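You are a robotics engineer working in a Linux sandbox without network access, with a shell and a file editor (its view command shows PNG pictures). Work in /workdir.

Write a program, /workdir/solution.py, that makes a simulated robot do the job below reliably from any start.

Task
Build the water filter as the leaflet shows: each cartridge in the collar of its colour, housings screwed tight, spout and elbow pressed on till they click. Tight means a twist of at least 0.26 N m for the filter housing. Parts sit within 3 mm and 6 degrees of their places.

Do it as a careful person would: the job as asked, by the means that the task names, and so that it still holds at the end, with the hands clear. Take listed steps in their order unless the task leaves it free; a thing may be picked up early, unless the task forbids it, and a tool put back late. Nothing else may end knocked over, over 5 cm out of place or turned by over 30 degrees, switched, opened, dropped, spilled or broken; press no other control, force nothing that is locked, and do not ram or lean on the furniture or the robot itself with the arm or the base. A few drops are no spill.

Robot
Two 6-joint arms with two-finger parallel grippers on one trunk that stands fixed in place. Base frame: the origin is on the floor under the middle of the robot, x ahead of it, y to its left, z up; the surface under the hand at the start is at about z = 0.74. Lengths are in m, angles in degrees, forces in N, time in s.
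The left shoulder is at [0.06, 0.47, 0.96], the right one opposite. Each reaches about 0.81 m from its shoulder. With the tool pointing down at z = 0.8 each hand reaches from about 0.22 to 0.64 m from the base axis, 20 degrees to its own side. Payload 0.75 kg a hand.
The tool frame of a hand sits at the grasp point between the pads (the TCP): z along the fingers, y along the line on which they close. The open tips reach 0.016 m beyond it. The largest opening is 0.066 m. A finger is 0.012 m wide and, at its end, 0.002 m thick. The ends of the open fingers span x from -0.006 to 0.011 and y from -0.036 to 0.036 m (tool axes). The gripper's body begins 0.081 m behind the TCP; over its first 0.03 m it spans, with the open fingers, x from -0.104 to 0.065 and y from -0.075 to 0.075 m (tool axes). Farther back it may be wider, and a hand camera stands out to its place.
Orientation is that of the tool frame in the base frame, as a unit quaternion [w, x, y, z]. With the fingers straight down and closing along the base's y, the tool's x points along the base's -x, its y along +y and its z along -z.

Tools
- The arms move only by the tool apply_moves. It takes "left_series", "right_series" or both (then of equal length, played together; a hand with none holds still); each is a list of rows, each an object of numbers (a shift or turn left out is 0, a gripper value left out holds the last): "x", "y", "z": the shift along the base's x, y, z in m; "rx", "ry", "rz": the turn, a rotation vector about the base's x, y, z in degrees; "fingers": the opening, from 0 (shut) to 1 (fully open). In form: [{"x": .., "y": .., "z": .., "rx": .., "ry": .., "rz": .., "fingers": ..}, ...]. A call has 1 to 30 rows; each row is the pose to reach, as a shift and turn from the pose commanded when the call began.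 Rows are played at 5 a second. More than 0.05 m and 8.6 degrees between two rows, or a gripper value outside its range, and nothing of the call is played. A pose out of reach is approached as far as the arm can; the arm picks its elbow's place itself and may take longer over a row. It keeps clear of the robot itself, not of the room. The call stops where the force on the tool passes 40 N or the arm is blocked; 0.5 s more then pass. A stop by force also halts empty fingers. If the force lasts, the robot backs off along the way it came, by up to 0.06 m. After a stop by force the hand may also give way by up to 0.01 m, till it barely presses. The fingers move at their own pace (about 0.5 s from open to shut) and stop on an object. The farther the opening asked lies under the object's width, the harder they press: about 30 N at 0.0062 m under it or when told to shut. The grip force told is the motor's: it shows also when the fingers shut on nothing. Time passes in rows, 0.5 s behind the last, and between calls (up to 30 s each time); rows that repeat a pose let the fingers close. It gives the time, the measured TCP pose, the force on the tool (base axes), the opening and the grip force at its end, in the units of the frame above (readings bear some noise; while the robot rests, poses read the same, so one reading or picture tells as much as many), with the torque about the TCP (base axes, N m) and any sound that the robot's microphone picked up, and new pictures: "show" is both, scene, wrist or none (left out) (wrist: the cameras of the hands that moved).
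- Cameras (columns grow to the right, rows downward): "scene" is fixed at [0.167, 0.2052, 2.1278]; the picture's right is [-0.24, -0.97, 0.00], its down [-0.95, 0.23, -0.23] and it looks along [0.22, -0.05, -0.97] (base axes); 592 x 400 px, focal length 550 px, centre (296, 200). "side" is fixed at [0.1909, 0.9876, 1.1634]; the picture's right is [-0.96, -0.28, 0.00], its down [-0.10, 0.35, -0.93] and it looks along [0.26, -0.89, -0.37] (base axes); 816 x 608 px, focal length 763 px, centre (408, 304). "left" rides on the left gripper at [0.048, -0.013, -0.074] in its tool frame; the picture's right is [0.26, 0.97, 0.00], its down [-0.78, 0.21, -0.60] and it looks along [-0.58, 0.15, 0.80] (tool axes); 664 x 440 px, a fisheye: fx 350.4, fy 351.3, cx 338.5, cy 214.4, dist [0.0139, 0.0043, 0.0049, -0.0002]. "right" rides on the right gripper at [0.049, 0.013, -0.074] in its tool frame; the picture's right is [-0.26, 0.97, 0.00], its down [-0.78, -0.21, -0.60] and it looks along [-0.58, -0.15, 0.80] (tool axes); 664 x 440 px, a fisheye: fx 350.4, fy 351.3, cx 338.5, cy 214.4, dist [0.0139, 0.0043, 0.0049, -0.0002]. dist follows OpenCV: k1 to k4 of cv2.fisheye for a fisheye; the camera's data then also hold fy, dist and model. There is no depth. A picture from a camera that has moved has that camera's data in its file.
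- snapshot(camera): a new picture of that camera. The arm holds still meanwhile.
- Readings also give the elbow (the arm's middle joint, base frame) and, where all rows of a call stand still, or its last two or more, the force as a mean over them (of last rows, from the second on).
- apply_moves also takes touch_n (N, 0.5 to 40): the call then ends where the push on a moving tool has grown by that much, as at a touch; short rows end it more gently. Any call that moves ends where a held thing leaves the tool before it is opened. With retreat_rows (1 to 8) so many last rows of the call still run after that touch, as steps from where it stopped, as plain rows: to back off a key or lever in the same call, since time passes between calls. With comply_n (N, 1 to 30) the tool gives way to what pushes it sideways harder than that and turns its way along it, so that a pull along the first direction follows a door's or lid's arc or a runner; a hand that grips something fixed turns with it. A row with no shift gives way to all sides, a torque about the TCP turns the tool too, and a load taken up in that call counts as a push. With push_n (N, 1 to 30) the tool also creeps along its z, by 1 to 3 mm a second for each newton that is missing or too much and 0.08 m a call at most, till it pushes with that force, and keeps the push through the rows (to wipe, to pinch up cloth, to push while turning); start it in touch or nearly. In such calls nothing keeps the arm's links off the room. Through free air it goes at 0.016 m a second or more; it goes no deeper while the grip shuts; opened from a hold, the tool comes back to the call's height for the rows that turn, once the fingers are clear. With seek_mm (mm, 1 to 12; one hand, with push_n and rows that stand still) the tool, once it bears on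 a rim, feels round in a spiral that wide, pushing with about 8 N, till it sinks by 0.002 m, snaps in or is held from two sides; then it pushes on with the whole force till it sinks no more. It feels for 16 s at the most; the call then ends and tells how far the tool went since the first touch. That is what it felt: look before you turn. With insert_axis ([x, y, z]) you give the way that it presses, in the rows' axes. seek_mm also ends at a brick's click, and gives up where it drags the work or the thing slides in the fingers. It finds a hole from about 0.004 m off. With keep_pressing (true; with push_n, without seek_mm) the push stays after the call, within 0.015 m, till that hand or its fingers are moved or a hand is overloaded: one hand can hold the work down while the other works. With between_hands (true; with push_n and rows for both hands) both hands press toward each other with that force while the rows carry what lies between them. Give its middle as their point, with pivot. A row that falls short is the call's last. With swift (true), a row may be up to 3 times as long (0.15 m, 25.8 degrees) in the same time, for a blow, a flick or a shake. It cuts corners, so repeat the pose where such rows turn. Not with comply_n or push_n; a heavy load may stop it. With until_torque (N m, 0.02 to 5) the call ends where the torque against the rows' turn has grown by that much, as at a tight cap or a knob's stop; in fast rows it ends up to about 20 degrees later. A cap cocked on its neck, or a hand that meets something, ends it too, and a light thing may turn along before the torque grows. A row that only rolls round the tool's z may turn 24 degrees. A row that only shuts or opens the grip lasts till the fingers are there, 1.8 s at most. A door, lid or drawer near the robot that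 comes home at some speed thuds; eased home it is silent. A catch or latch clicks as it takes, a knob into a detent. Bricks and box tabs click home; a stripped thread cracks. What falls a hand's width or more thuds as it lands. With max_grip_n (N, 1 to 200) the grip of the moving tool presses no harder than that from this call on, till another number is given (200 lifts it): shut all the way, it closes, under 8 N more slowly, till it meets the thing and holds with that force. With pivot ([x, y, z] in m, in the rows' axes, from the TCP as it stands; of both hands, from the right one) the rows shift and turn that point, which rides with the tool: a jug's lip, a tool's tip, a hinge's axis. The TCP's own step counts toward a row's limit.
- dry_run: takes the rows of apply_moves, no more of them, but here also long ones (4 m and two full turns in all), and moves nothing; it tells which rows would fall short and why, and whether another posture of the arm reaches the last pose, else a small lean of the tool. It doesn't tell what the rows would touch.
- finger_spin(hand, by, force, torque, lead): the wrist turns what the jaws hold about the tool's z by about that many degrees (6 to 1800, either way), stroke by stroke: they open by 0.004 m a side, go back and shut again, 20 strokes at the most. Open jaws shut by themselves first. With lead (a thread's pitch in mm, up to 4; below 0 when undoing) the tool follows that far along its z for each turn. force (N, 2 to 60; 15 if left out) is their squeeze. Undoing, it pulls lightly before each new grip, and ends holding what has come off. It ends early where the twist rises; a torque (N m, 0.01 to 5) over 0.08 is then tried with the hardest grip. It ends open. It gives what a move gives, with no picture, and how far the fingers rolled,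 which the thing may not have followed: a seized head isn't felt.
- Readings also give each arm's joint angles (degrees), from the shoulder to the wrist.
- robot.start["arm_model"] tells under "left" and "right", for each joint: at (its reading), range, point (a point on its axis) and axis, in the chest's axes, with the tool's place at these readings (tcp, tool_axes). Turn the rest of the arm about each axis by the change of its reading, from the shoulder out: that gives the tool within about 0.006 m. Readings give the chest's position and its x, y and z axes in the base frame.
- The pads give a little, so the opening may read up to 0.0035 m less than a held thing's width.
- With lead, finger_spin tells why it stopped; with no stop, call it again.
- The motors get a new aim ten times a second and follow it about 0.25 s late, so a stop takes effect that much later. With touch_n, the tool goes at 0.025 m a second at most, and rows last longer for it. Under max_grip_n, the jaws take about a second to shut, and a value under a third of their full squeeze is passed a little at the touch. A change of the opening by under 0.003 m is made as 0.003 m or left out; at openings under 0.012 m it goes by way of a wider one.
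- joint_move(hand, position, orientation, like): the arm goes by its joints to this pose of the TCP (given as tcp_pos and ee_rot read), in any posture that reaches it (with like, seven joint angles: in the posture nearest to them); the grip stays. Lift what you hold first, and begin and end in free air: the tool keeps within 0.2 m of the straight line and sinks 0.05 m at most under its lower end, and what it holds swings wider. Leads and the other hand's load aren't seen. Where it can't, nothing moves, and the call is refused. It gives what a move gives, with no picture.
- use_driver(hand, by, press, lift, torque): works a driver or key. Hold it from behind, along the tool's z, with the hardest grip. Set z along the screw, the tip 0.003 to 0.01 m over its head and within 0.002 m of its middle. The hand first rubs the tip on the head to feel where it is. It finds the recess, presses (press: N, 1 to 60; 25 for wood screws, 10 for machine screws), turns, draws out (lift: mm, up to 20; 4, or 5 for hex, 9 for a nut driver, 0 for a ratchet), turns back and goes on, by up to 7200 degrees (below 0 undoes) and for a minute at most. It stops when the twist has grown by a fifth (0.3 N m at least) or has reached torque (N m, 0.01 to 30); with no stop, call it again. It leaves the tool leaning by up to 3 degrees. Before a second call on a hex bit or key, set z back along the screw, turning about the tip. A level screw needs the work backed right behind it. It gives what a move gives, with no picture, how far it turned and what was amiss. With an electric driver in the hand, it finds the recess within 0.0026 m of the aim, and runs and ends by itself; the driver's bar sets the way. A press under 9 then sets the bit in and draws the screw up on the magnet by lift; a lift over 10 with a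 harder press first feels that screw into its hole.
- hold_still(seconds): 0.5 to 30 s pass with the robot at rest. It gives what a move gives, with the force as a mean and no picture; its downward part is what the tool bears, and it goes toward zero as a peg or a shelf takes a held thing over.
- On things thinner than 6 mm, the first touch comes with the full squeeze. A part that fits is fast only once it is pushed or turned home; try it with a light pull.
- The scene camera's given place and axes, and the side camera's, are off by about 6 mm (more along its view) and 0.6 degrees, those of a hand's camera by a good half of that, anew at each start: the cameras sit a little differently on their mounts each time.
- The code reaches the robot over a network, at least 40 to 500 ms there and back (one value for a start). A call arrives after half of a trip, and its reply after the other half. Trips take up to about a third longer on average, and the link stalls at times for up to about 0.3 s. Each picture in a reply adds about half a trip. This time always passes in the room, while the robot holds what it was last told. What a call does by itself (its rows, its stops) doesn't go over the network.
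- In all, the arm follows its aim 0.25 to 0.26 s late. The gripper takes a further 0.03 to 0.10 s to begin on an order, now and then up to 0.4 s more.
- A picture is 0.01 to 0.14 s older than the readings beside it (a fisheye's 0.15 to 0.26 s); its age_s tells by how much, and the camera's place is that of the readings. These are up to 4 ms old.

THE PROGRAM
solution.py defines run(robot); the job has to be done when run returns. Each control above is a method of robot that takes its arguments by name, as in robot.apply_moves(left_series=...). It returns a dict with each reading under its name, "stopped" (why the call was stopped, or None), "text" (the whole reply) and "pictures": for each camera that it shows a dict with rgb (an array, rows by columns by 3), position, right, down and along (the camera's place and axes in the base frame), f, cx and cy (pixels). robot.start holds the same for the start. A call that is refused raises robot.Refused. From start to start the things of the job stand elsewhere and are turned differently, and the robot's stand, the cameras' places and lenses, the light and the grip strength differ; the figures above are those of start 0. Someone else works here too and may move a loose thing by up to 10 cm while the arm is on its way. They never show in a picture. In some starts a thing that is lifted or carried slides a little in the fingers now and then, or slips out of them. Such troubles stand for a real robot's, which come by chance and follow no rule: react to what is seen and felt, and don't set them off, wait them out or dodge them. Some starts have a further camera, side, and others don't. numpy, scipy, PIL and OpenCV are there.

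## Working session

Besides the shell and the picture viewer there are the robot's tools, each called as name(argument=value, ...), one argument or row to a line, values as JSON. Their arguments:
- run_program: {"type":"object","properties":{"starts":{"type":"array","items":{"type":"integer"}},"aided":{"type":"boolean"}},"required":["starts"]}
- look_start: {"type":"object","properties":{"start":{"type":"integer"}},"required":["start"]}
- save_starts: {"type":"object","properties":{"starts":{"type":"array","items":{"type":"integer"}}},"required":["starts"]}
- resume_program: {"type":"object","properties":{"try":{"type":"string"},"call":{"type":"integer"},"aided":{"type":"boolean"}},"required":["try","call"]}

Start 0 reads:
clock: 0.0
left_tcp_pos: [0.3339, 0.1147, 0.9905]
left_ee_rot: [-0.007, 0.002, 1.0, 0.01]
left_contact_force: [-0.9, 0.6, -0.1]
left_moment: [-0.02, 0.03, -0.01]
left_grip_width: 0.066
left_grip_force: 0.1
left_joint angles: [52.4, 19.3, 0.0, 77.1, 0.0, 85.0, 52.1]
left_elbow: [0.155, 0.347, 1.2242]
right_tcp_pos: [0.314, -0.1628, 1.0325]
right_ee_rot: [-0.006, -0.003, 1.0, -0.008]
right_contact_force: [-0.4, 0.4, -0.3]
right_moment: [-0.01, 0.02, 0.02]
right_grip_width: 0.066
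right_grip_force: 0.1
right_joint angles: [50.4, 8.5, 0.0, 84.6, 0.0, 88.1, 50.1]
right_elbow: [0.126, -0.3908, 1.248]
chest position: [-0.0001, -0.0002, 0.9599]
chest axes: [[1.0, 0.0, 0.0], [0.0, 1.0, 0.0], [0.0, 0.0, 1.0]]
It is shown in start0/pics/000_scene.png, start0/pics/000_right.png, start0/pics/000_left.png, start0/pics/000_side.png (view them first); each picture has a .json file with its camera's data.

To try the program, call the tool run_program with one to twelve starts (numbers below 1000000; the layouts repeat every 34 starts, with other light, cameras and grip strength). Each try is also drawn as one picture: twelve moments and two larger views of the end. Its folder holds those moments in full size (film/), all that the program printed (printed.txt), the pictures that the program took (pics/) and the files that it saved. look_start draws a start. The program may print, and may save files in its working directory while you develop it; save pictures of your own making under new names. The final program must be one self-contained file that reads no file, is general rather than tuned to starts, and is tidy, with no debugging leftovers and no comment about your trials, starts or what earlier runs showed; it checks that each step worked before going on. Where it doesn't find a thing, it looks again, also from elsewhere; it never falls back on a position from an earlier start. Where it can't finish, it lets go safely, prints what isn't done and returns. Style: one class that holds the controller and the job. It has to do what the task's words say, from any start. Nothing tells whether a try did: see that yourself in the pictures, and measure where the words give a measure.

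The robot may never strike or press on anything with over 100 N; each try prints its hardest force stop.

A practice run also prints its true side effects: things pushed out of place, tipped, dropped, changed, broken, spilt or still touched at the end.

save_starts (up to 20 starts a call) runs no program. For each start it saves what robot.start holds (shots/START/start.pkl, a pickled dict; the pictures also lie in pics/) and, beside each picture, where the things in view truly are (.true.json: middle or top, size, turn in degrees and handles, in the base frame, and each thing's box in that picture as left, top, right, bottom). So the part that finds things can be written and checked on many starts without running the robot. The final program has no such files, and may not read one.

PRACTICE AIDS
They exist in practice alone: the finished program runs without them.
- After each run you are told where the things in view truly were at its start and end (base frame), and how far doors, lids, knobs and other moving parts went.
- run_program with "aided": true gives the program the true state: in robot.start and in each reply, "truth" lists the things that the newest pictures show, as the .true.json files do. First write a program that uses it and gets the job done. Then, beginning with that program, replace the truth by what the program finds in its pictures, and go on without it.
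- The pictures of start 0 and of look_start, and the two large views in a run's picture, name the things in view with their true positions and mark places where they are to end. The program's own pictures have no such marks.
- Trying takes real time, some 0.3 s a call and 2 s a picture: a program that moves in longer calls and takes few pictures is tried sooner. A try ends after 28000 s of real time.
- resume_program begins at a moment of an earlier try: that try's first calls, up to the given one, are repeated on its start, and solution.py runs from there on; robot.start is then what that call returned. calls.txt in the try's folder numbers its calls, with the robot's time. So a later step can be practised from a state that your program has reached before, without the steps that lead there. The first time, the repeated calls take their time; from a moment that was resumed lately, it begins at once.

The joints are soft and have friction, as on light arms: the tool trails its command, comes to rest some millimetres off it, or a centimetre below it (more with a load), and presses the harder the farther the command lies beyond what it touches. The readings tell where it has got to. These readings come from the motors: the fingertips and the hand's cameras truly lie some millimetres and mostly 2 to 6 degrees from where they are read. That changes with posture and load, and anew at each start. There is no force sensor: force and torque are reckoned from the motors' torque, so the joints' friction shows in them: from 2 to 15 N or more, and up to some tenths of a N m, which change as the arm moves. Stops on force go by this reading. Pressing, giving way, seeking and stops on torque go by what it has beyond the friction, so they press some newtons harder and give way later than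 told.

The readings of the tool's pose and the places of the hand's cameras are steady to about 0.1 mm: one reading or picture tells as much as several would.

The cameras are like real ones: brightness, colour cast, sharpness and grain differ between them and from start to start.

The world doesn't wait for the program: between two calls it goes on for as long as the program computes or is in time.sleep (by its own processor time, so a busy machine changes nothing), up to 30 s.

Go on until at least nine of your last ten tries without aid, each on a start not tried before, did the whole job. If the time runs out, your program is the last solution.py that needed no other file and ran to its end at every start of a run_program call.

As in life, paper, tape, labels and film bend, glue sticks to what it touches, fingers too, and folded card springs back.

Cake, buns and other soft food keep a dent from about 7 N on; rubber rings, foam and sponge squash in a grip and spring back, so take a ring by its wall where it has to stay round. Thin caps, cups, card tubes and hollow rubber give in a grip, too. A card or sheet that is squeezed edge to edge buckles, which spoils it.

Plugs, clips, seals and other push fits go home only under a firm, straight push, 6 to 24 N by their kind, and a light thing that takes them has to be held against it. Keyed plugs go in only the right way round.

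```bash
cd /workdir; ls -laR . | head -60; cat start0/pics/*.json; python3 -c "import numpy, scipy, cv2, PIL; print(numpy.__version__, scipy.__version__, cv2.__version__, PIL.__version__)"; nproc; free -g
```

```text
.:
total 16
drwxr-xr-x  4 agent agent 4096 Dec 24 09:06 .
drwxr-xr-x 22 root  root  4096 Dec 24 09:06 ..
drwxr-xr-x  2 agent agent 4096 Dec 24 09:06 pics
drwxr-xr-x  3 agent agent 4096 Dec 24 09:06 start0

./pics:
total 8
drwxr-xr-x 2 agent agent 4096 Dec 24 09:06 .
drwxr-xr-x 4 agent agent 4096 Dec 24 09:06 ..

./start0:
total 12
drwxr-xr-x 3 agent agent 4096 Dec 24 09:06 .
drwxr-xr-x 4 agent agent 4096 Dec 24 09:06 ..
drwxr-xr-x 2 agent agent 4096 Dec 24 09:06 pics

./start0/pics:
total 1876
drwxr-xr-x 2 agent agent   4096 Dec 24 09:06 .
drwxr-xr-x 3 agent agent   4096 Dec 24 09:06 ..
-rw-r--r-- 1 agent agent    274 Jan  1  1970 000_left.json
-rw-r--r-- 1 agent agent 437691 Jan  1  1970 000_left.png
-rw-r--r-- 1 agent agent    277 Jan  1  1970 000_right.json
-rw-r--r-- 1 agent agent 392609 Jan  1  1970 000_right.png
-rw-r--r-- 1 agent agent    195 Jan  1  1970 000_scene.json
-rw-r--r-- 1 agent agent 400679 Jan  1  1970 000_scene.png
-rw-r--r-- 1 agent agent    198 Jan  1  1970 000_side.json
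-rw-r--r-- 1 agent agent 662083 Jan  1  1970 000_side.png
{"position": [0.2858, 0.1012, 1.0647], "right": [-0.2515, 0.9676, 0.0214], "down": [0.7858, 0.1912, 0.5883], "along": [0.5651, 0.1648, -0.8084], "f": 350.4, "cx": 338.5, "cy": 214.4, "fy": 351.3, "dist": [0.0139, 0.0043, 0.0049, -0.0002], "model": "fisheye", "age_s": 0.217}{"position": [0.2659, -0.1482, 1.1059], "right": [0.2529, 0.9673, -0.0182], "down": [0.7841, -0.1938, 0.5896], "along": [0.5668, -0.1633, -0.8075], "f": 350.4, "cx": 338.5, "cy": 214.4, "fy": 351.3, "dist": [0.0139, 0.0043, 0.0049, -0.0002], "model": "fisheye", "age_s": 0.159}{"position": [0.167, 0.2052, 2.1278], "right": [-0.2359, -0.9718, 0.0], "down": [-0.9457, 0.2296, -0.23], "along": [0.2235, -0.0543, -0.9732], "f": 549.5, "cx": 296.0, "cy": 200.0, "age_s": 0.08}{"position": [0.1909, 0.9876, 1.1634], "right": [-0.9603, -0.2789, 0.0], "down": [-0.1026, 0.3534, -0.9298], "along": [0.2593, -0.8929, -0.368], "f": 762.8, "cx": 408.0, "cy": 304.0, "age_s": 0.082}2.3.5 1.16.1 4.12.0 12.3.0
2
               total        used        free      shared  buff/cache   available
Mem:               3           0           3           0           0           3
Swap:              0           0           0
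```

View /workdir/start0/pics/000_scene.png

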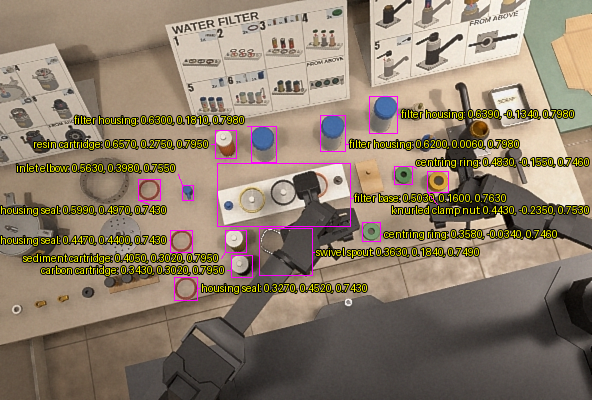

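View /workdir/start0/pics/000_right.png

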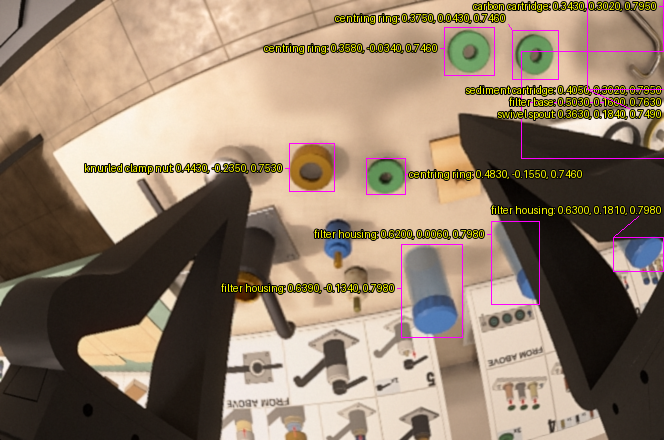

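View /workdir/start0/pics/000_left.png

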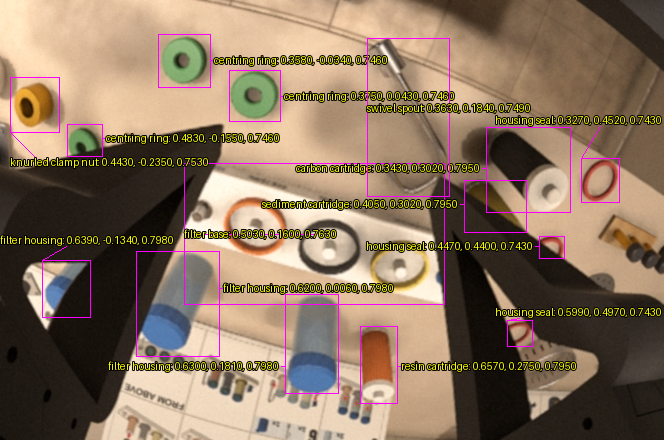

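View /workdir/start0/pics/000_side.png

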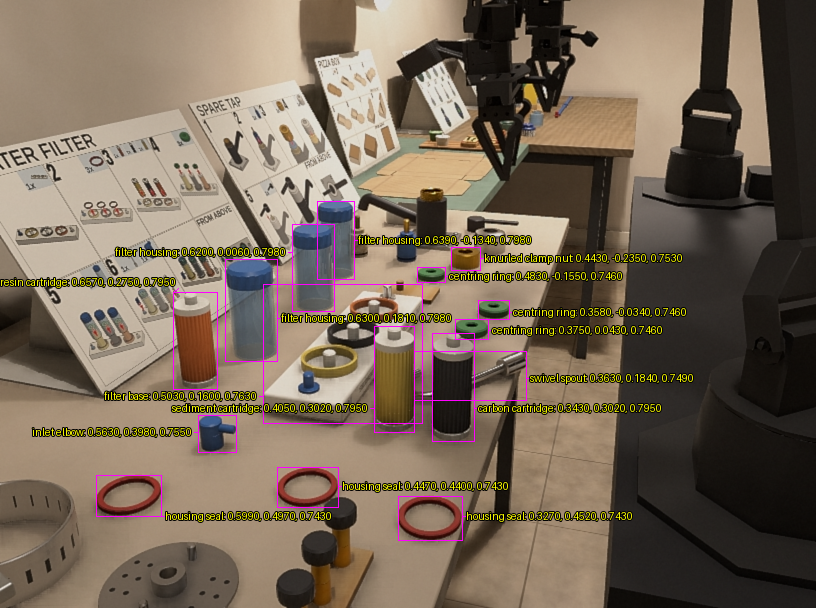

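save_starts(
  starts=[0,1,2,3,4,5,6,7,8,9,10,11,12,13,14,15,16,17,18,19],
)

```text
shots/0: start.pkl, pics/000_scene.true.json, pics/000_right.true.json, pics/000_left.true.json, pics/000_side.true.json
shots/1: start.pkl, pics/000_scene.true.json, pics/000_right.true.json, pics/000_left.true.json, pics/000_side.true.json
shots/2: start.pkl, pics/000_scene.true.json, pics/000_right.true.json, pics/000_left.true.json, pics/000_side.true.json
shots/3: start.pkl, pics/000_scene.true.json, pics/000_right.true.json, pics/000_left.true.json, pics/000_side.true.json
shots/4: start.pkl, pics/000_scene.true.json, pics/000_right.true.json, pics/000_left.true.json, pics/000_side.true.json
shots/5: start.pkl, pics/000_scene.true.json, pics/000_right.true.json, pics/000_left.true.json, pics/000_side.true.json
shots/6: start.pkl, pics/000_scene.true.json, pics/000_right.true.json, pics/000_left.true.json, pics/000_side.true.json
shots/7: start.pkl, pics/000_scene.true.json, pics/000_right.true.json, pics/000_left.true.json, pics/000_side.true.json
shots/8: start.pkl, pics/000_scene.true.json, pics/000_right.true.json, pics/000_left.true.json, pics/000_side.true.json
shots/9: start.pkl, pics/000_scene.true.json, pics/000_right.true.json, pics/000_left.true.json, pics/000_side.true.json
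shots/10: start.pkl, pics/000_scene.true.json, pics/000_right.true.json, pics/000_left.true.json, pics/000_side.true.json
shots/11: start.pkl, pics/000_scene.true.json, pics/000_right.true.json, pics/000_left.true.json, pics/000_side.true.json
shots/12: start.pkl, pics/000_scene.true.json, pics/000_right.true.json, pics/000_left.true.json, pics/000_side.true.json
shots/13: start.pkl, pics/000_scene.true.json, pics/000_right.true.json, pics/000_left.true.json, pics/000_side.true.json
shots/14: start.pkl, pics/000_scene.true.json, pics/000_right.true.json, pics/000_left.true.json, pics/000_side.true.json
shots/15: start.pkl, pics/000_scene.true.json, pics/000_right.true.json, pics/000_left.true.json, pics/000_side.true.json
shots/16: start.pkl, pics/000_scene.true.json, pics/000_right.true.json, pics/000_left.true.json, pics/000_side.true.json
shots/17: start.pkl, pics/000_scene.true.json, pics/000_right.true.json, pics/000_left.true.json, pics/000_side.true.json
shots/18: start.pkl, pics/000_scene.true.json, pics/000_right.true.json, pics/000_left.true.json, pics/000_side.true.json
shots/19: start.pkl, pics/000_scene.true.json, pics/000_right.true.json, pics/000_left.true.json, pics/000_side.true.json
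```

```bash
cd /workdir; ls -laR shots/0; cat shots/0/pics/000_scene.true.json; python3 -c "
import pickle
d=pickle.load(open('shots/0/start.pkl','rb'))
for k,v in d.items():
    if k=='pictures':
        for c,p in v.items(): print(c,{a:(b.shape if hasattr(b,'shape') and b.size>10 else b) for a,b in p.items()})
    else: print(k,repr(v))
"
```

```text
shots/0:
total 3880
drwxr-xr-x  3 agent agent    4096 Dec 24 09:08 .
drwxr-xr-x 22 agent agent    4096 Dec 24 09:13 ..
drwxr-xr-x  2 agent agent    4096 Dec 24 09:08 pics
-rw-r--r--  1 agent agent 3956994 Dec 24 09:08 start.pkl

shots/0/pics:
total 1844
drwxr-xr-x 2 agent agent   4096 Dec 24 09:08 .
drwxr-xr-x 3 agent agent   4096 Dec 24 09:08 ..
-rw-r--r-- 1 agent agent    274 Jan  1  1970 000_left.json
-rw-r--r-- 1 agent agent 421768 Jan  1  1970 000_left.png
-rw-r--r-- 1 agent agent   2772 Jan  1  1970 000_left.true.json
-rw-r--r-- 1 agent agent    277 Jan  1  1970 000_right.json
-rw-r--r-- 1 agent agent 378118 Jan  1  1970 000_right.png
-rw-r--r-- 1 agent agent   2658 Jan  1  1970 000_right.true.json
-rw-r--r-- 1 agent agent    195 Jan  1  1970 000_scene.json
-rw-r--r-- 1 agent agent 387762 Jan  1  1970 000_scene.png
-rw-r--r-- 1 agent agent   2781 Jan  1  1970 000_scene.true.json
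-rw-r--r-- 1 agent agent    198 Jan  1  1970 000_side.json
-rw-r--r-- 1 agent agent 653294 Jan  1  1970 000_side.png
-rw-r--r-- 1 agent agent   2810 Jan  1  1970 000_side.true.json
{"time_s": 0.0, "things": [{"name": "filter base", "centre": [0.503, 0.16, 0.763], "size": [0.33, 0.092, 0.046], "yaw": -90.0, "tilt": 0, "foot_top_z": [0.74, 0.786], "box": [217, 163, 350, 226]}, {"name": "housing seal", "centre": [0.327, 0.452, 0.743], "size": [0.056, 0.056, 0.006], "yaw": 111.0, "tilt": 0, "foot_top_z": [0.74, 0.746], "box": [174, 277, 197, 300]}, {"name": "sediment cartridge", "centre": [0.405, 0.302, 0.795], "size": [0.041, 0.041, 0.111], "yaw": -4.0, "tilt": 0, "foot_top_z": [0.74, 0.851], "box": [225, 230, 246, 252]}, {"name": "centring ring", "centre": [0.375, 0.043, 0.746], "size": [0.046, 0.046, 0.012], "yaw": 58.0, "tilt": 0, "foot_top_z": [0.74, 0.752]}, {"name": "housing seal", "centre": [0.599, 0.497, 0.743], "size": [0.056, 0.056, 0.006], "yaw": 178.0, "tilt": 0, "foot_top_z": [0.74, 0.746], "box": [138, 179, 160, 200]}, {"name": "carbon cartridge", "centre": [0.343, 0.302, 0.795], "size": [0.041, 0.041, 0.111], "yaw": -14.0, "tilt": 0, "foot_top_z": [0.74, 0.851], "box": [231, 255, 252, 277]}, {"name": "centring ring", "centre": [0.483, -0.155, 0.746], "size": [0.046, 0.046, 0.012], "yaw": 77.0, "tilt": 0, "foot_top_z": [0.74, 0.752], "box": [394, 166, 412, 184]}, {"name": "housing seal", "centre": [0.447, 0.44, 0.743], "size": [0.056, 0.056, 0.006], "yaw": 61.0, "tilt": 0, "foot_top_z": [0.74, 0.746], "box": [170, 230, 192, 252]}, {"name": "resin cartridge", "centre": [0.657, 0.275, 0.795], "size": [0.041, 0.041, 0.111], "yaw": 30.0, "tilt": 0, "foot_top_z": [0.74, 0.851], "box": [215, 130, 236, 158]}, {"name": "centring ring", "centre": [0.358, -0.034, 0.746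], "size": [0.046, 0.046, 0.012], "yaw": 64.0, "tilt": 0, "foot_top_z": [0.74, 0.752], "box": [362, 222, 380, 241]}, {"name": "filter housing", "centre": [0.63, 0.181, 0.798], "size": [0.056, 0.056, 0.117], "yaw": -70.0, "tilt": 0, "foot_top_z": [0.74, 0.857], "box": [251, 126, 276, 162]}, {"name": "filter housing", "centre": [0.62, 0.006, 0.798], "size": [0.056, 0.056, 0.117], "yaw": 48.0, "tilt": 0, "foot_top_z": [0.74, 0.857], "box": [320, 115, 345, 151]}, {"name": "filter housing", "centre": [0.639, -0.134, 0.798], "size": [0.056, 0.056, 0.117], "yaw": 41.0, "tilt": 0, "foot_top_z": [0.74, 0.857], "box": [369, 96, 397, 133]}, {"name": "inlet elbow", "centre": [0.563, 0.398, 0.755], "size": [0.023, 0.038, 0.03], "yaw": 92.0, "tilt": 0, "foot_top_z": [0.74, 0.77], "box": [182, 185, 193, 200]}, {"name": "swivel spout", "centre": [0.363, 0.184, 0.749], "size": [0.023, 0.073, 0.156], "yaw": -128.0, "tilt": 93, "foot_top_z": [0.733, 0.765], "box": [259, 228, 312, 275]}, {"name": "knurled clamp nut", "centre": [0.443, -0.235, 0.753], "size": [0.049, 0.049, 0.025], "yaw": -90.0, "tilt": 0, "foot_top_z": [0.74, 0.765], "box": [427, 171, 448, 192]}]}stopped None
text 'clock: 0.0\nleft_tcp_pos: [0.3339, 0.1147, 0.9905]\nleft_ee_rot: [-0.007, 0.002, 1.0, 0.01]\nleft_contact_force: [-0.9, 0.6, -0.1]\nleft_moment: [-0.02, 0.03, -0.01]\nleft_grip_width: 0.066\nleft_grip_force: 0.1\nleft_joint angles: [52.4, 19.3, 0.0, 77.1, 0.0, 85.0, 52.1]\nleft_elbow: [0.155, 0.347, 1.2242]\nright_tcp_pos: [0.314, -0.1628, 1.0325]\nright_ee_rot: [-0.006, -0.003, 1.0, -0.008]\nright_contact_force: [-0.4, 0.4, -0.3]\nright_moment: [-0.01, 0.02, 0.02]\nright_grip_width: 0.066\nright_grip_force: 0.1\nright_joint angles: [50.4, 8.5, 0.0, 84.6, 0.0, 88.1, 50.1]\nright_elbow: [0.126, -0.3908, 1.248]\nchest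 position: [-0.0001, -0.0002, 0.9599]\nchest axes: [[1.0, 0.0, 0.0], [0.0, 1.0, 0.0], [0.0, 0.0, 1.0]]'
clock 0.0
left_tcp_pos [0.3339, 0.1147, 0.9905]
left_ee_rot [-0.007, 0.002, 1.0, 0.01]
left_contact_force [-0.9, 0.6, -0.1]
left_moment [-0.02, 0.03, -0.01]
left_grip_width 0.066
left_grip_force 0.1
left_joint angles [52.4, 19.3, 0.0, 77.1, 0.0, 85.0, 52.1]
left_elbow [0.155, 0.347, 1.2242]
right_tcp_pos [0.314, -0.1628, 1.0325]
right_ee_rot [-0.006, -0.003, 1.0, -0.008]
right_contact_force [-0.4, 0.4, -0.3]
right_moment [-0.01, 0.02, 0.02]
right_grip_width 0.066
right_grip_force 0.1
right_joint angles [50.4, 8.5, 0.0, 84.6, 0.0, 88.1, 50.1]
right_elbow [0.126, -0.3908, 1.248]
chest position [-0.0001, -0.0002, 0.9599]
chest axes [[1.0, 0.0, 0.0], [0.0, 1.0, 0.0], [0.0, 0.0, 1.0]]
scene {'position': array([0.167 , 0.2052, 2.1278]), 'right': array([-0.2359, -0.9718,  0.    ]), 'down': array([-0.9457,  0.2296, -0.23  ]), 'along': array([ 0.2235, -0.0543, -0.9732]), 'f': 549.5, 'cx': 296.0, 'cy': 200.0, 'age_s': 0.08, 'rgb': (400, 592, 3)}
right {'position': array([ 0.2659, -0.1482,  1.1059]), 'right': array([ 0.2529,  0.9673, -0.0182]), 'down': array([ 0.7841, -0.1938,  0.5896]), 'along': array([ 0.5668, -0.1633, -0.8075]), 'f': 350.4, 'cx': 338.5, 'cy': 214.4, 'fy': 351.3, 'dist': array([ 0.0139,  0.0043,  0.0049, -0.0002]), 'model': 'fisheye', 'age_s': 0.159, 'rgb': (440, 664, 3)}
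left {'position': array([0.2858, 0.1012, 1.0647]), 'right': array([-0.2515,  0.9676,  0.0214]), 'down': array([0.7858, 0.1912, 0.5883]), 'along': array([ 0.5651,  0.1648, -0.8084]), 'f': 350.4, 'cx': 338.5, 'cy': 214.4, 'fy': 351.3, 'dist': array([ 0.0139,  0.0043,  0.0049, -0.0002]), 'model': 'fisheye', 'age_s': 0.217, 'rgb': (440, 664, 3)}
side {'position': array([0.1909, 0.9876, 1.1634]), 'right': array([-0.9603, -0.2789,  0.    ]), 'down': array([-0.1026,  0.3534, -0.9298]), 'along': array([ 0.2593, -0.8929, -0.368 ]), 'f': 762.8, 'cx': 408.0, 'cy': 304.0, 'age_s': 0.082, 'rgb': (608, 816, 3)}
arm_model {'left': {'at': [52.36, 19.28, 0.0, 77.08, 0.05, 85.0, 52.12], 'range': [[-175.0, 175.0], [-104.0, 70.0], [0.0, 0.0], [2.0, 178.0], [-175.0, 175.0], [-105.0, 126.0], [-175.0, 175.0]], 'point': [[0.06, 0.47, -0.0481], [0.06, 0.47, 0.0], [0.06, 0.47, 0.0], [0.1548, 0.347, 0.2635], [0.2762, 0.1896, 0.2413], [0.3369, 0.1109, 0.2302], [0.3353, 0.1129, 0.1255]], 'axis': [[0.0, 0.0, -1.0], [0.7919, 0.6107, 0.0], [0.0, 0.0, 0.0], [0.7919, 0.6107, 0.0], [-0.6069, 0.787, 0.1109], [0.7918, 0.6107, -0.0008], [0.0152, -0.0184, 0.9997]], 'slides': [False, False, False, False, False, False, False], 'tcp': [0.3339, 0.1146, 0.0306], 'tool_axes': [[-0.9999, 0.0033, 0.0145], [0.0035, 0.9998, 0.0183], [-0.0144, 0.0184, -0.9997]]}, 'right': {'at': [50.39, 8.45, 0.0, 84.59, 0.01, 88.11, 50.09], 'range': [[-175.0, 175.0], [-104.0, 70.0], [0.0, 0.0], [2.0, 178.0], [-175.0, 175.0], [-105.0, 126.0], [-175.0, 175.0]], 'point': [[0.06, -0.47, -0.048], [0.06, -0.47, 0.0], [0.06, -0.47, 0.0], [0.1257, -0.3907, 0.288], [0.253, -0.2368, 0.2774], [0.3167, -0.1599, 0.2721], [0.3153, -0.1615, 0.1674]], 'axis': [[0.0, 0.0, 1.0], [-0.7704, 0.6376, 0.0], [0.0, 0.0, 0.0], [-0.7704, 0.6376, 0.0], [0.6367, 0.7693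, -0.053], [-0.7704, 0.6376, 0.0002], [-0.013, -0.0154, -0.9998]], 'slides': [False, False, False, False, False, False, False], 'tcp': [0.3141, -0.1629, 0.0724], 'tool_axes': [[-0.9999, -0.0044, 0.0123], [-0.0046, 0.9999, -0.0153], [-0.0122, -0.0154, -0.9998]]}}
```

save_starts(
  starts=[20,21,22,23,24,25,26,27,28,29,30,31,32,33],
)

```text
shots/20: start.pkl, pics/000_scene.true.json, pics/000_right.true.json, pics/000_left.true.json, pics/000_side.true.json
shots/21: start.pkl, pics/000_scene.true.json, pics/000_right.true.json, pics/000_left.true.json, pics/000_side.true.json
shots/22: start.pkl, pics/000_scene.true.json, pics/000_right.true.json, pics/000_left.true.json, pics/000_side.true.json
shots/23: start.pkl, pics/000_scene.true.json, pics/000_right.true.json, pics/000_left.true.json, pics/000_side.true.json
shots/24: start.pkl, pics/000_scene.true.json, pics/000_right.true.json, pics/000_left.true.json, pics/000_side.true.json
shots/25: start.pkl, pics/000_scene.true.json, pics/000_right.true.json, pics/000_left.true.json, pics/000_side.true.json
shots/26: start.pkl, pics/000_scene.true.json, pics/000_right.true.json, pics/000_left.true.json, pics/000_side.true.json
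shots/27: start.pkl, pics/000_scene.true.json, pics/000_right.true.json, pics/000_left.true.json, pics/000_side.true.json
shots/28: start.pkl, pics/000_scene.true.json, pics/000_right.true.json, pics/000_left.true.json, pics/000_side.true.json
shots/29: start.pkl, pics/000_scene.true.json, pics/000_right.true.json, pics/000_left.true.json, pics/000_side.true.json
shots/30: start.pkl, pics/000_scene.true.json, pics/000_right.true.json, pics/000_left.true.json, pics/000_side.true.json
shots/31: start.pkl, pics/000_scene.true.json, pics/000_right.true.json, pics/000_left.true.json, pics/000_side.true.json
shots/32: start.pkl, pics/000_scene.true.json, pics/000_right.true.json, pics/000_left.true.json, pics/000_side.true.json
shots/33: start.pkl, pics/000_scene.true.json, pics/000_right.true.json, pics/000_left.true.json, pics/000_side.true.json
```

```bash
cd /workdir; mkdir -p dev; cat > dev/mont.py <<'E'
import cv2, numpy as np, sys
def mont(files, cols, out, scale=1.0, labels=None):
    ims=[cv2.imread(f) if isinstance(f,str) else f for f in files]
    h=max(i.shape[0] for i in ims); w=max(i.shape[1] for i in ims)
    rows=(len(ims)+cols-1)//cols
    M=np.zeros((rows*h,cols*w,3),np.uint8)
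    for k,i in enumerate(ims):
        i=i.copy()
        if labels: cv2.putText(i,str(labels[k]),(4,16),0,0.55,(0,255,255),2)
        M[k//cols*h:k//cols*h+i.shape[0],k%cols*w:k%cols*w+i.shape[1]]=i
    if scale!=1: M=cv2.resize(M,None,fx=scale,fy=scale,interpolation=cv2.INTER_AREA if scale<1 else cv2.INTER_CUBIC)
    cv2.imwrite(out,M)
if __name__=='__main__':
    out,cols,scale=sys.argv[1:4]
    fs=sys.argv[4:]
    mont(fs,int(cols),out,float(scale),[f[-28:] for f in fs])
E
python3 dev/mont.py dev/m1.png 3 1 shots/{1,2,3,4,5,6,7,8,9}/pics/000_scene.png
python3 -c "
import cv2
i=cv2.imread('shots/0/pics/000_side.png')
cv2.imwrite('dev/a.png',cv2.resize(i[90:470,0:540],None,fx=3,fy=3,interpolation=cv2.INTER_CUBIC))
"
```

```text
(no output)
```

View /workdir/dev/m1.png

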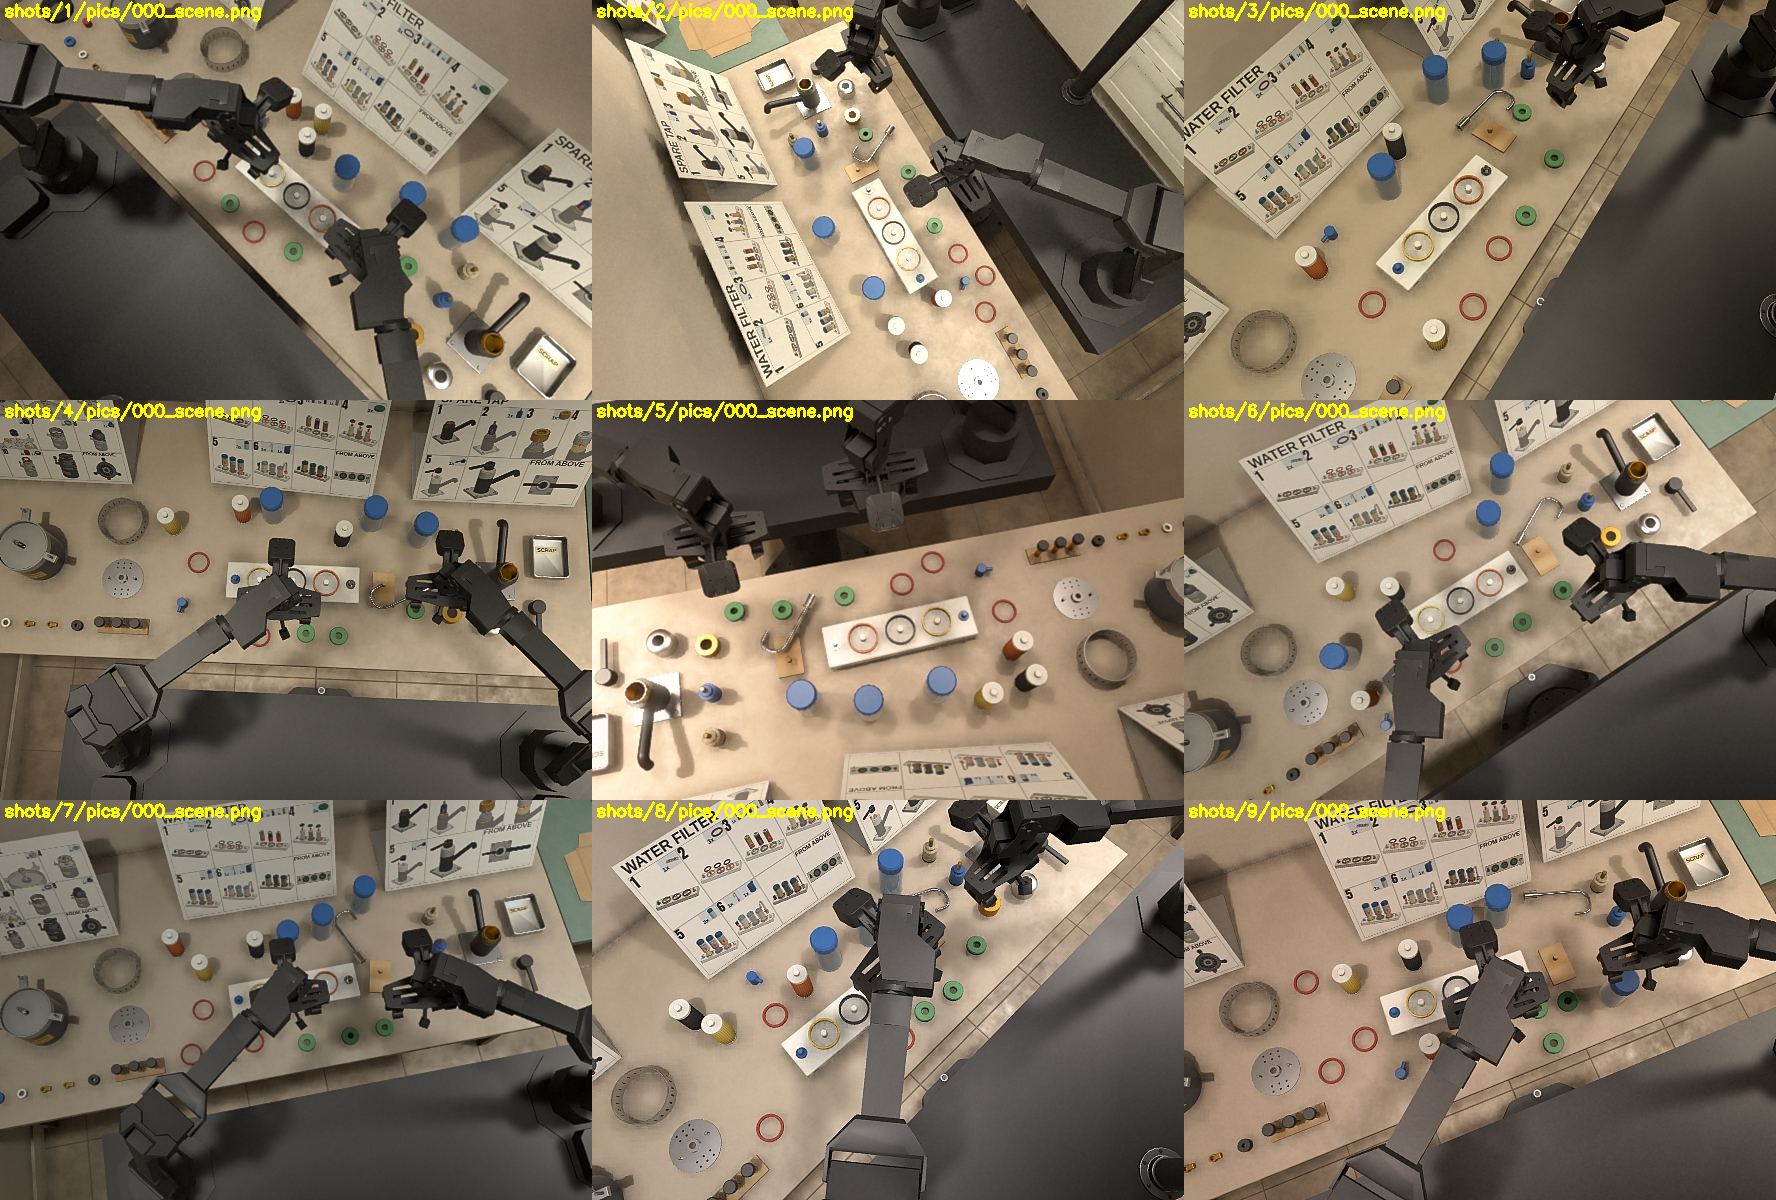

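View /workdir/dev/a.png

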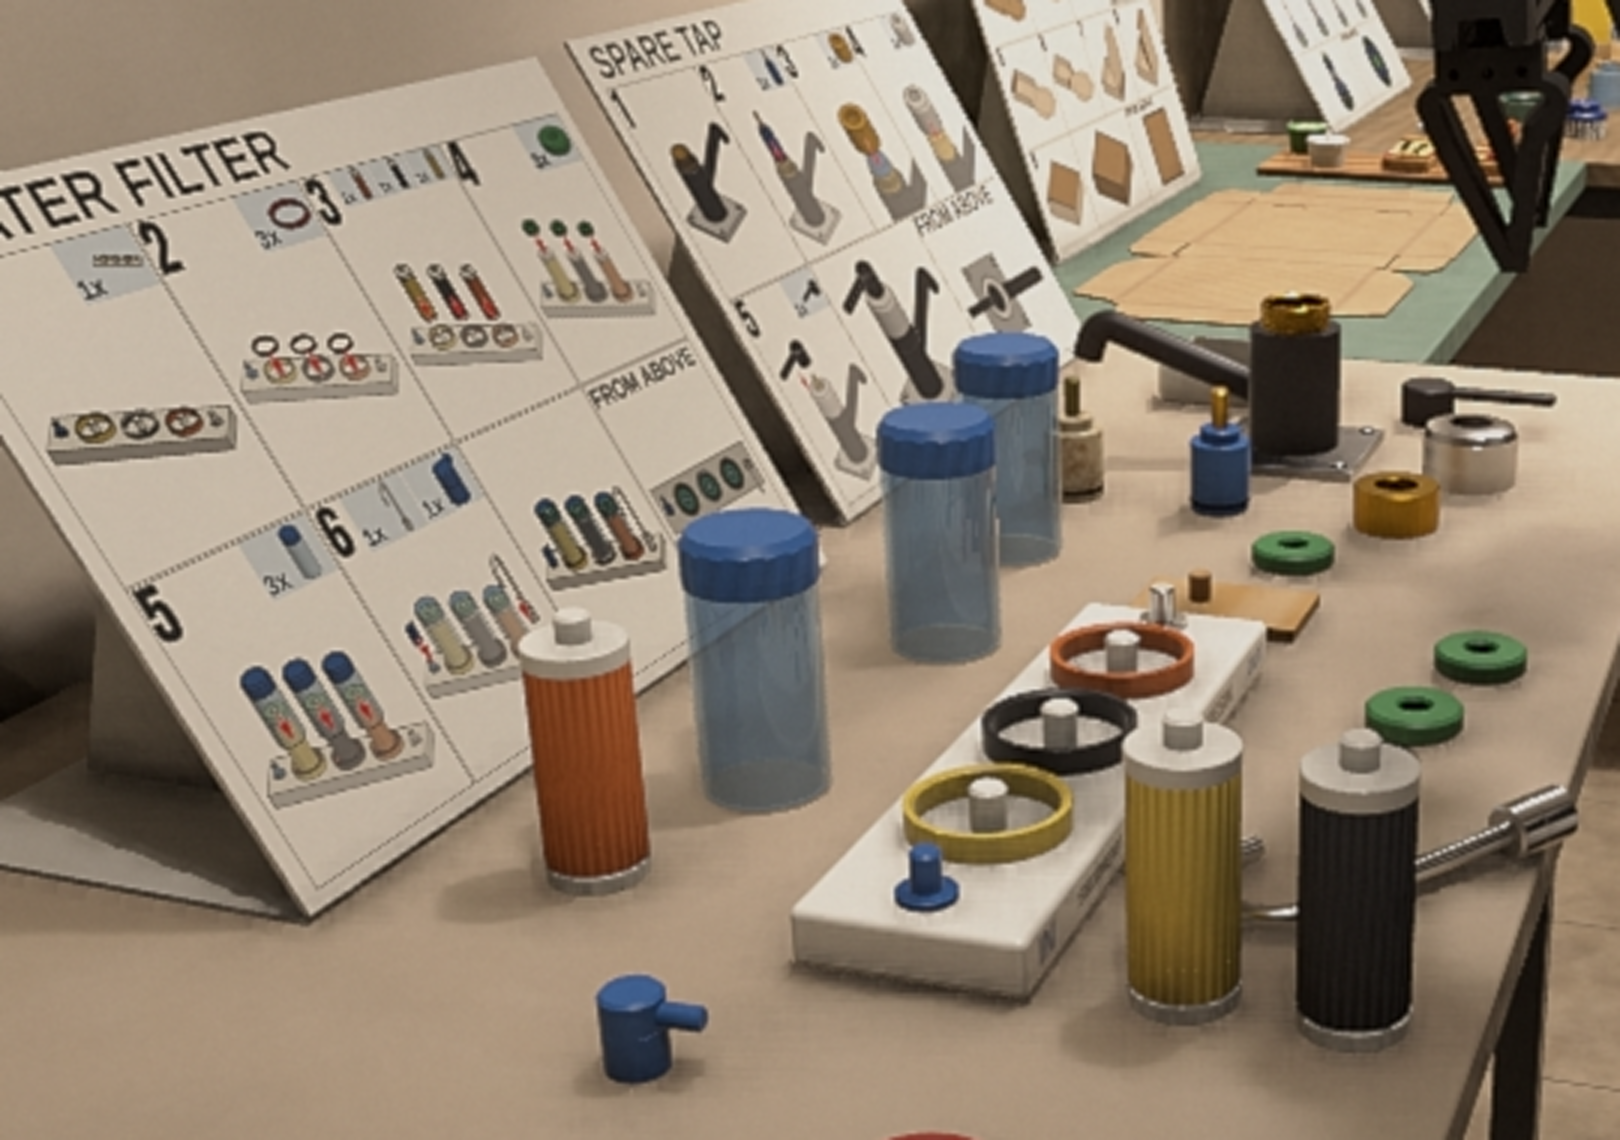

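```bash
cd /workdir; cat > dev/lay.py <<'E'
import json,glob,pickle,numpy as np
def things(s):
    T={}
    out=[]
    for f in glob.glob(f'/workdir/shots/{s}/pics/*.true.json'):
        for t in json.load(open(f))['things']:
            k=(t['name'],tuple(t.get('centre',t.get('top',[0]))))
            if k not in T: T[k]=t; out.append(t)
    return out
if __name__=='__main__':
    import collections
    by=collections.defaultdict(list)
    for s in range(34):
        T=things(s)
        d=pickle.load(open(f'/workdir/shots/{s}/start.pkl','rb'))
        for t in T: by[t['name']].append(t)
        b=[t for t in T if t['name']=='filter base'][0]
        sp=[t for t in T if t['name']=='swivel spout']
        el=[t for t in T if t['name']=='inlet elbow']
        print(s,len(T),'side' in d,b['centre'],b['yaw'],'| sp',[(t['centre'],t['yaw'],t['tilt']) for t in sp],'| el',[(t['centre'][:2],t['yaw'],t['tilt']) for t in el], d['scene']['position'].round(2),d['scene']['f'])
    for n,v in by.items():
        c=np.array([t['centre'] for t in v]); print(n,len(v),c.min(0),c.max(0),set(tuple(t['size']) for t in v),set(t['tilt'] for t in v))
E
python3 dev/lay.py; python3 -c "import matplotlib; print(matplotlib.__version__)"; pip list 2>/dev/null
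```

```text
Traceback (most recent call last):
  File "/workdir/dev/lay.py", line 20, in <module>
    print(s,len(T),'side' in d,b['centre'],b['yaw'],'| sp',[(t['centre'],t['yaw'],t['tilt']) for t in sp],'| el',[(t['centre'][:2],t['yaw'],t['tilt']) for t in el], d['scene']['position'].round(2),d['scene']['f'])
                                                                                                                                                                     ~^^^^^^^^^
KeyError: 'scene'
Traceback (most recent call last):
  File "<string>", line 1, in <module>
    import matplotlib; print(matplotlib.__version__)
    ^^^^^^^^^^^^^^^^^
ModuleNotFoundError: No module named 'matplotlib'
```

look_start(
  start=3,
)

```text
clock: 0.0
left_tcp_pos: [0.3316, 0.7109, 1.0538]
left_ee_rot: [-0.01, -0.001, 1.0, -0.009]
left_contact_force: [0.9, 0.1, -0.1]
left_moment: [-0.01, 0.0, 0.01]
left_grip_width: 0.0659
left_grip_force: 0.0
left_joint angles: [-41.5, 1.7, 0.0, 89.2, -0.1, 90.7, -41.4]
left_elbow: [0.1109, 0.5151, 1.2582]
right_tcp_pos: [0.3283, -0.1292, 0.9862]
right_ee_rot: [-0.006, -0.002, 1.0, -0.008]
right_contact_force: [-0.5, -0.2, 1.1]
right_moment: [-0.01, -0.03, 0.0]
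right_grip_width: 0.0659
right_grip_force: 0.0
right_joint angles: [51.8, 16.3, 0.0, 82.5, 0.0, 82.4, 51.6]
right_elbow: [0.147, -0.3591, 1.2311]
chest position: [0.0001, -0.0, 0.9599]
chest axes: [[1.0, 0.0, 0.0], [0.0, 1.0, 0.0], [0.0, 0.0, 1.0]]
pictures: runs/003_start3/pics/000_scene.png, runs/003_start3/pics/000_right.png, runs/003_start3/pics/000_left.png, runs/003_start3/pics/000_side.png
```

```bash
cd /workdir; sed -i "s/'side' in d,/'side' in d['pictures'],/; s/d\['scene'\]/d['pictures']['scene']/g" dev/lay.py; python3 dev/lay.py; python3 -m pip list 2>/dev/null; python3 --version; which gcc cc g++ clang
```

```text
0 16 True [0.503, 0.16, 0.763] -90.0 | sp [([0.363, 0.184, 0.749], -128.0, 93)] | el [([0.563, 0.398], 92.0, 0)] [0.17 0.21 2.13] 549.5
1 16 True [0.389, 0.071, 0.763] -88.0 | sp [([0.38, -0.203, 0.752], 92.0, 89)] | el [([0.471, 0.282], -89.0, 0)] [ 0.18 -0.14  1.78] 441.9
2 16 True [0.459, 0.104, 0.763] -88.0 | sp [([0.381, -0.178, 0.752], 77.0, 89)] | el [([0.355, 0.314], -53.0, 0)] [0.56 0.27 1.75] 353.3
3 16 True [0.446, 0.151, 0.763] -96.0 | sp [([0.517, -0.135, 0.749], 85.0, 93)] | el [([0.631, 0.312], 1.0, 0)] [0.14 0.49 1.83] 549.5
4 16 True [0.453, 0.11, 0.763] -90.0 | sp [([0.446, -0.155, 0.752], 128.0, 89)] | el [([0.383, 0.383], 75.0, 0)] [0.15 0.09 2.11] 549.5
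5 16 True [0.448, 0.178, 0.763] -89.0 | sp [([0.374, -0.062, 0.749], 45.0, 88)] | el [([0.343, 0.399], -10.0, 0)] [0.71 0.08 1.74] 469.7
6 16 True [0.503, 0.11, 0.763] -90.0 | sp [([0.567, -0.163, 0.749], 119.0, 93)] | el [([0.359, 0.399], -125.0, 0)] [0.33 0.17 1.78] 436.2
7 16 True [0.453, 0.11, 0.763] -90.0 | sp [([0.581, -0.078, 0.749], -157.0, 93)] | el [([0.306, 0.301], 171.0, 0)] [0.04 0.19 2.1 ] 549.5
8 16 True [0.424, 0.171, 0.763] -94.0 | sp [([0.514, -0.117, 0.749], 67.0, 93)] | el [([0.633, 0.275], 109.0, 0)] [0.15 0.34 1.75] 477.9
9 16 True [0.464, 0.166, 0.763] -92.0 | sp [([0.581, -0.13, 0.749], 76.0, 93)] | el [([0.347, 0.337], -127.0, 0)] [0.17 0.24 1.84] 507.2
10 16 True [0.453, 0.06, 0.763] -90.0 | sp [([0.372, -0.211, 0.753], 92.0, 97)] | el [([0.343, 0.361], -150.0, 0)] [0.25 0.02 1.78] 411.7
11 16 True [0.451, 0.094, 0.763] -94.0 | sp [([0.344, 0.034, 0.756], 173.0, 96)] | el [([0.312, 0.371], 75.0, 0)] [-0.    0.43  2.09] 549.5
12 16 True [0.409, 0.021, 0.763] -85.0 | sp [([0.403, -0.264, 0.752], 99.0, 89)] | el [([0.56, 0.361], -85.0, 0)] [0.11 0.09 1.77] 507.7
13 16 True [0.453, 0.11, 0.763] -90.0 | sp [([0.612, -0.153, 0.749], -178.0, 93)] | el [([0.629, 0.426], -85.0, 0)] [ 0.1  -0.2   2.12] 539.8
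14 16 True [0.403, 0.06, 0.763] -90.0 | sp [([0.325, -0.212, 0.749], 129.0, 93)] | el [([0.465, 0.35], -115.0, 0)] [ 0.62 -0.08  1.74] 468.3
15 16 True [0.444, 0.199, 0.763] -85.0 | sp [([0.466, -0.049, 0.752], 71.0, 94)] | el [([0.519, 0.501], -45.0, 0)] [0.12 0.24 2.12] 549.5
16 16 True [0.37, 0.113, 0.763] -95.0 | sp [([0.366, -0.198, 0.752], 90.0, 89)] | el [([0.504, 0.332], -126.0, 0)] [-0.07  0.14  2.06] 549.5
17 16 True [0.46, 0.199, 0.763] -91.0 | sp [([0.386, -0.021, 0.753], -19.0, 96)] | el [([0.566, 0.28], -124.0, 0)] [0.35 0.26 1.83] 389.6
18 16 True [0.474, 0.055, 0.763] -86.0 | sp [([0.476, -0.264, 0.749], 165.0, 93)] | el [([0.528, 0.291], -126.0, 0)] [ 0.   -0.07  2.09] 542.1
19 16 True [0.458, 0.116, 0.763] -91.0 | sp [([0.395, -0.133, 0.753], -99.0, 90)] | el [([0.284, 0.253], -171.0, 0)] [0.29 0.23 1.8 ] 381.5
20 16 True [0.462, 0.101, 0.763] -91.0 | sp [([0.414, -0.184, 0.749], 35.0, 93)] | el [([0.436, 0.315], 114.0, 0)] [0.29 0.01 1.77] 388.4
21 16 True [0.459, 0.109, 0.763] -91.0 | sp [([0.639, -0.153, 0.749], -85.0, 93)] | el [([0.272, 0.291], -130.0, 0)] [ 0.19 -0.2   1.79] 442.3
22 16 True [0.435, 0.008, 0.763] -91.0 | sp [([0.537, -0.219, 0.749], -98.0, 93)] | el [([0.541, 0.226], -156.0, 0)] [ 0.05 -0.03  2.09] 549.5
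23 16 True [0.442, 0.093, 0.763] -90.0 | sp [([0.591, 0.168, 0.749], -157.0, 93)] | el [([0.32, 0.421], 100.0, 0)] [0.24 0.28 1.77] 450.0
24 16 True [0.409, 0.13, 0.763] -92.0 | sp [([0.328, -0.201, 0.749], 31.0, 93)] | el [([0.558, 0.427], 131.0, 0)] [0.05 0.4  2.09] 549.5
25 16 True [0.548, 0.141, 0.763] -90.0 | sp [([0.42, -0.177, 0.749], -136.0, 93)] | el [([0.732, 0.426], -86.0, 0)] [0.3  0.11 1.81] 436.1
26 16 True [0.503, 0.172, 0.763] -87.0 | sp [([0.469, -0.177, 0.749], -48.0, 93)] | el [([0.347, 0.399], -76.0, 0)] [0.21 0.33 1.75] 489.5
27 16 True [0.446, 0.105, 0.763] -87.0 | sp [([0.34, -0.14, 0.751], -110.0, 90)] | el [([0.591, 0.134], -90.0, 0)] [0.22 0.12 1.8 ] 431.0
28 16 True [0.486, 0.058, 0.763] -91.0 | sp [([0.597, -0.023, 0.749], 97.0, 93)] | el [([0.346, 0.286], -39.0, 0)] [0.27 0.29 1.77] 487.7
29 16 True [0.438, 0.142, 0.763] -87.0 | sp [([0.402, -0.173, 0.749], -46.0, 93)] | el [([0.579, 0.309], -49.0, 0)] [0.02 0.25 2.08] 549.5
30 16 True [0.445, 0.074, 0.763] -94.0 | sp [([0.594, -0.223, 0.749], -91.0, 93)] | el [([0.69, 0.346], 39.0, 0)] [0.25 0.42 1.92] 549.5
31 16 True [0.453, 0.16, 0.763] -90.0 | sp [([0.524, -0.056, 0.753], -172.0, 97)] | el [([0.289, 0.38], 91.0, 0)] [0.63 0.18 1.72] 398.8
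32 16 True [0.418, 0.161, 0.763] -89.0 | sp [([0.357, -0.099, 0.752], -1.0, 94)] | el [([0.547, 0.442], 32.0, 0)] [ 0.38 -0.21  2.09] 549.5
33 16 True [0.471, 0.127, 0.763] -91.0 | sp [([0.598, -0.163, 0.749], -93.0, 93)] | el [([0.576, 0.383], -134.0, 0)] [0.13 0.17 1.82] 489.1
filter base 34 [0.37  0.008 0.763] [0.548 0.199 0.763] {(0.33, 0.092, 0.046)} {0}
housing seal 102 [ 0.236 -0.14   0.743] [0.637 0.497 0.743] {(0.056, 0.056, 0.006)} {0}
sediment cartridge 34 [0.285 0.049 0.795] [0.73  0.532 0.795] {(0.041, 0.041, 0.111)} {0}
centring ring 102 [ 0.253 -0.295  0.746] [0.621 0.314 0.746] {(0.046, 0.046, 0.012)} {0}
carbon cartridge 34 [ 0.309 -0.008  0.795] [0.653 0.442 0.795] {(0.041, 0.041, 0.111)} {0}
resin cartridge 34 [0.306 0.152 0.795] [0.722 0.478 0.795] {(0.041, 0.041, 0.111)} {0}
filter housing 102 [ 0.289 -0.307  0.798] [0.712 0.406 0.798] {(0.056, 0.056, 0.117)} {0}
inlet elbow 34 [0.272 0.134 0.755] [0.732 0.501 0.755] {(0.023, 0.038, 0.03)} {0}
swivel spout 34 [ 0.325 -0.264  0.749] [0.639 0.184 0.756] {(0.023, 0.073, 0.156)} {96, 97, 88, 89, 90, 93, 94}
knurled clamp nut 13 [ 0.393 -0.335  0.753] [ 0.493 -0.185  0.753] {(0.049, 0.049, 0.025)} {0}
spout holder 20 [ 0.395 -0.218  0.751] [ 0.498 -0.028  0.751] {(0.056, 0.09, 0.023)} {0}
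grinder motor 1 [0.507 0.7   0.814] [0.507 0.7   0.814] {(0.177, 0.153, 0.149)} {0}
Python 3.13.15which: no gcc in (/usr/local/sbin:/usr/local/bin:/usr/sbin:/usr/bin:/sbin:/bin)
which: no cc in (/usr/local/sbin:/usr/local/bin:/usr/sbin:/usr/bin:/sbin:/bin)
which: no g++ in (/usr/local/sbin:/usr/local/bin:/usr/sbin:/usr/bin:/sbin:/bin)
which: no clang in (/usr/local/sbin:/usr/local/bin:/usr/sbin:/usr/bin:/sbin:/bin)
```

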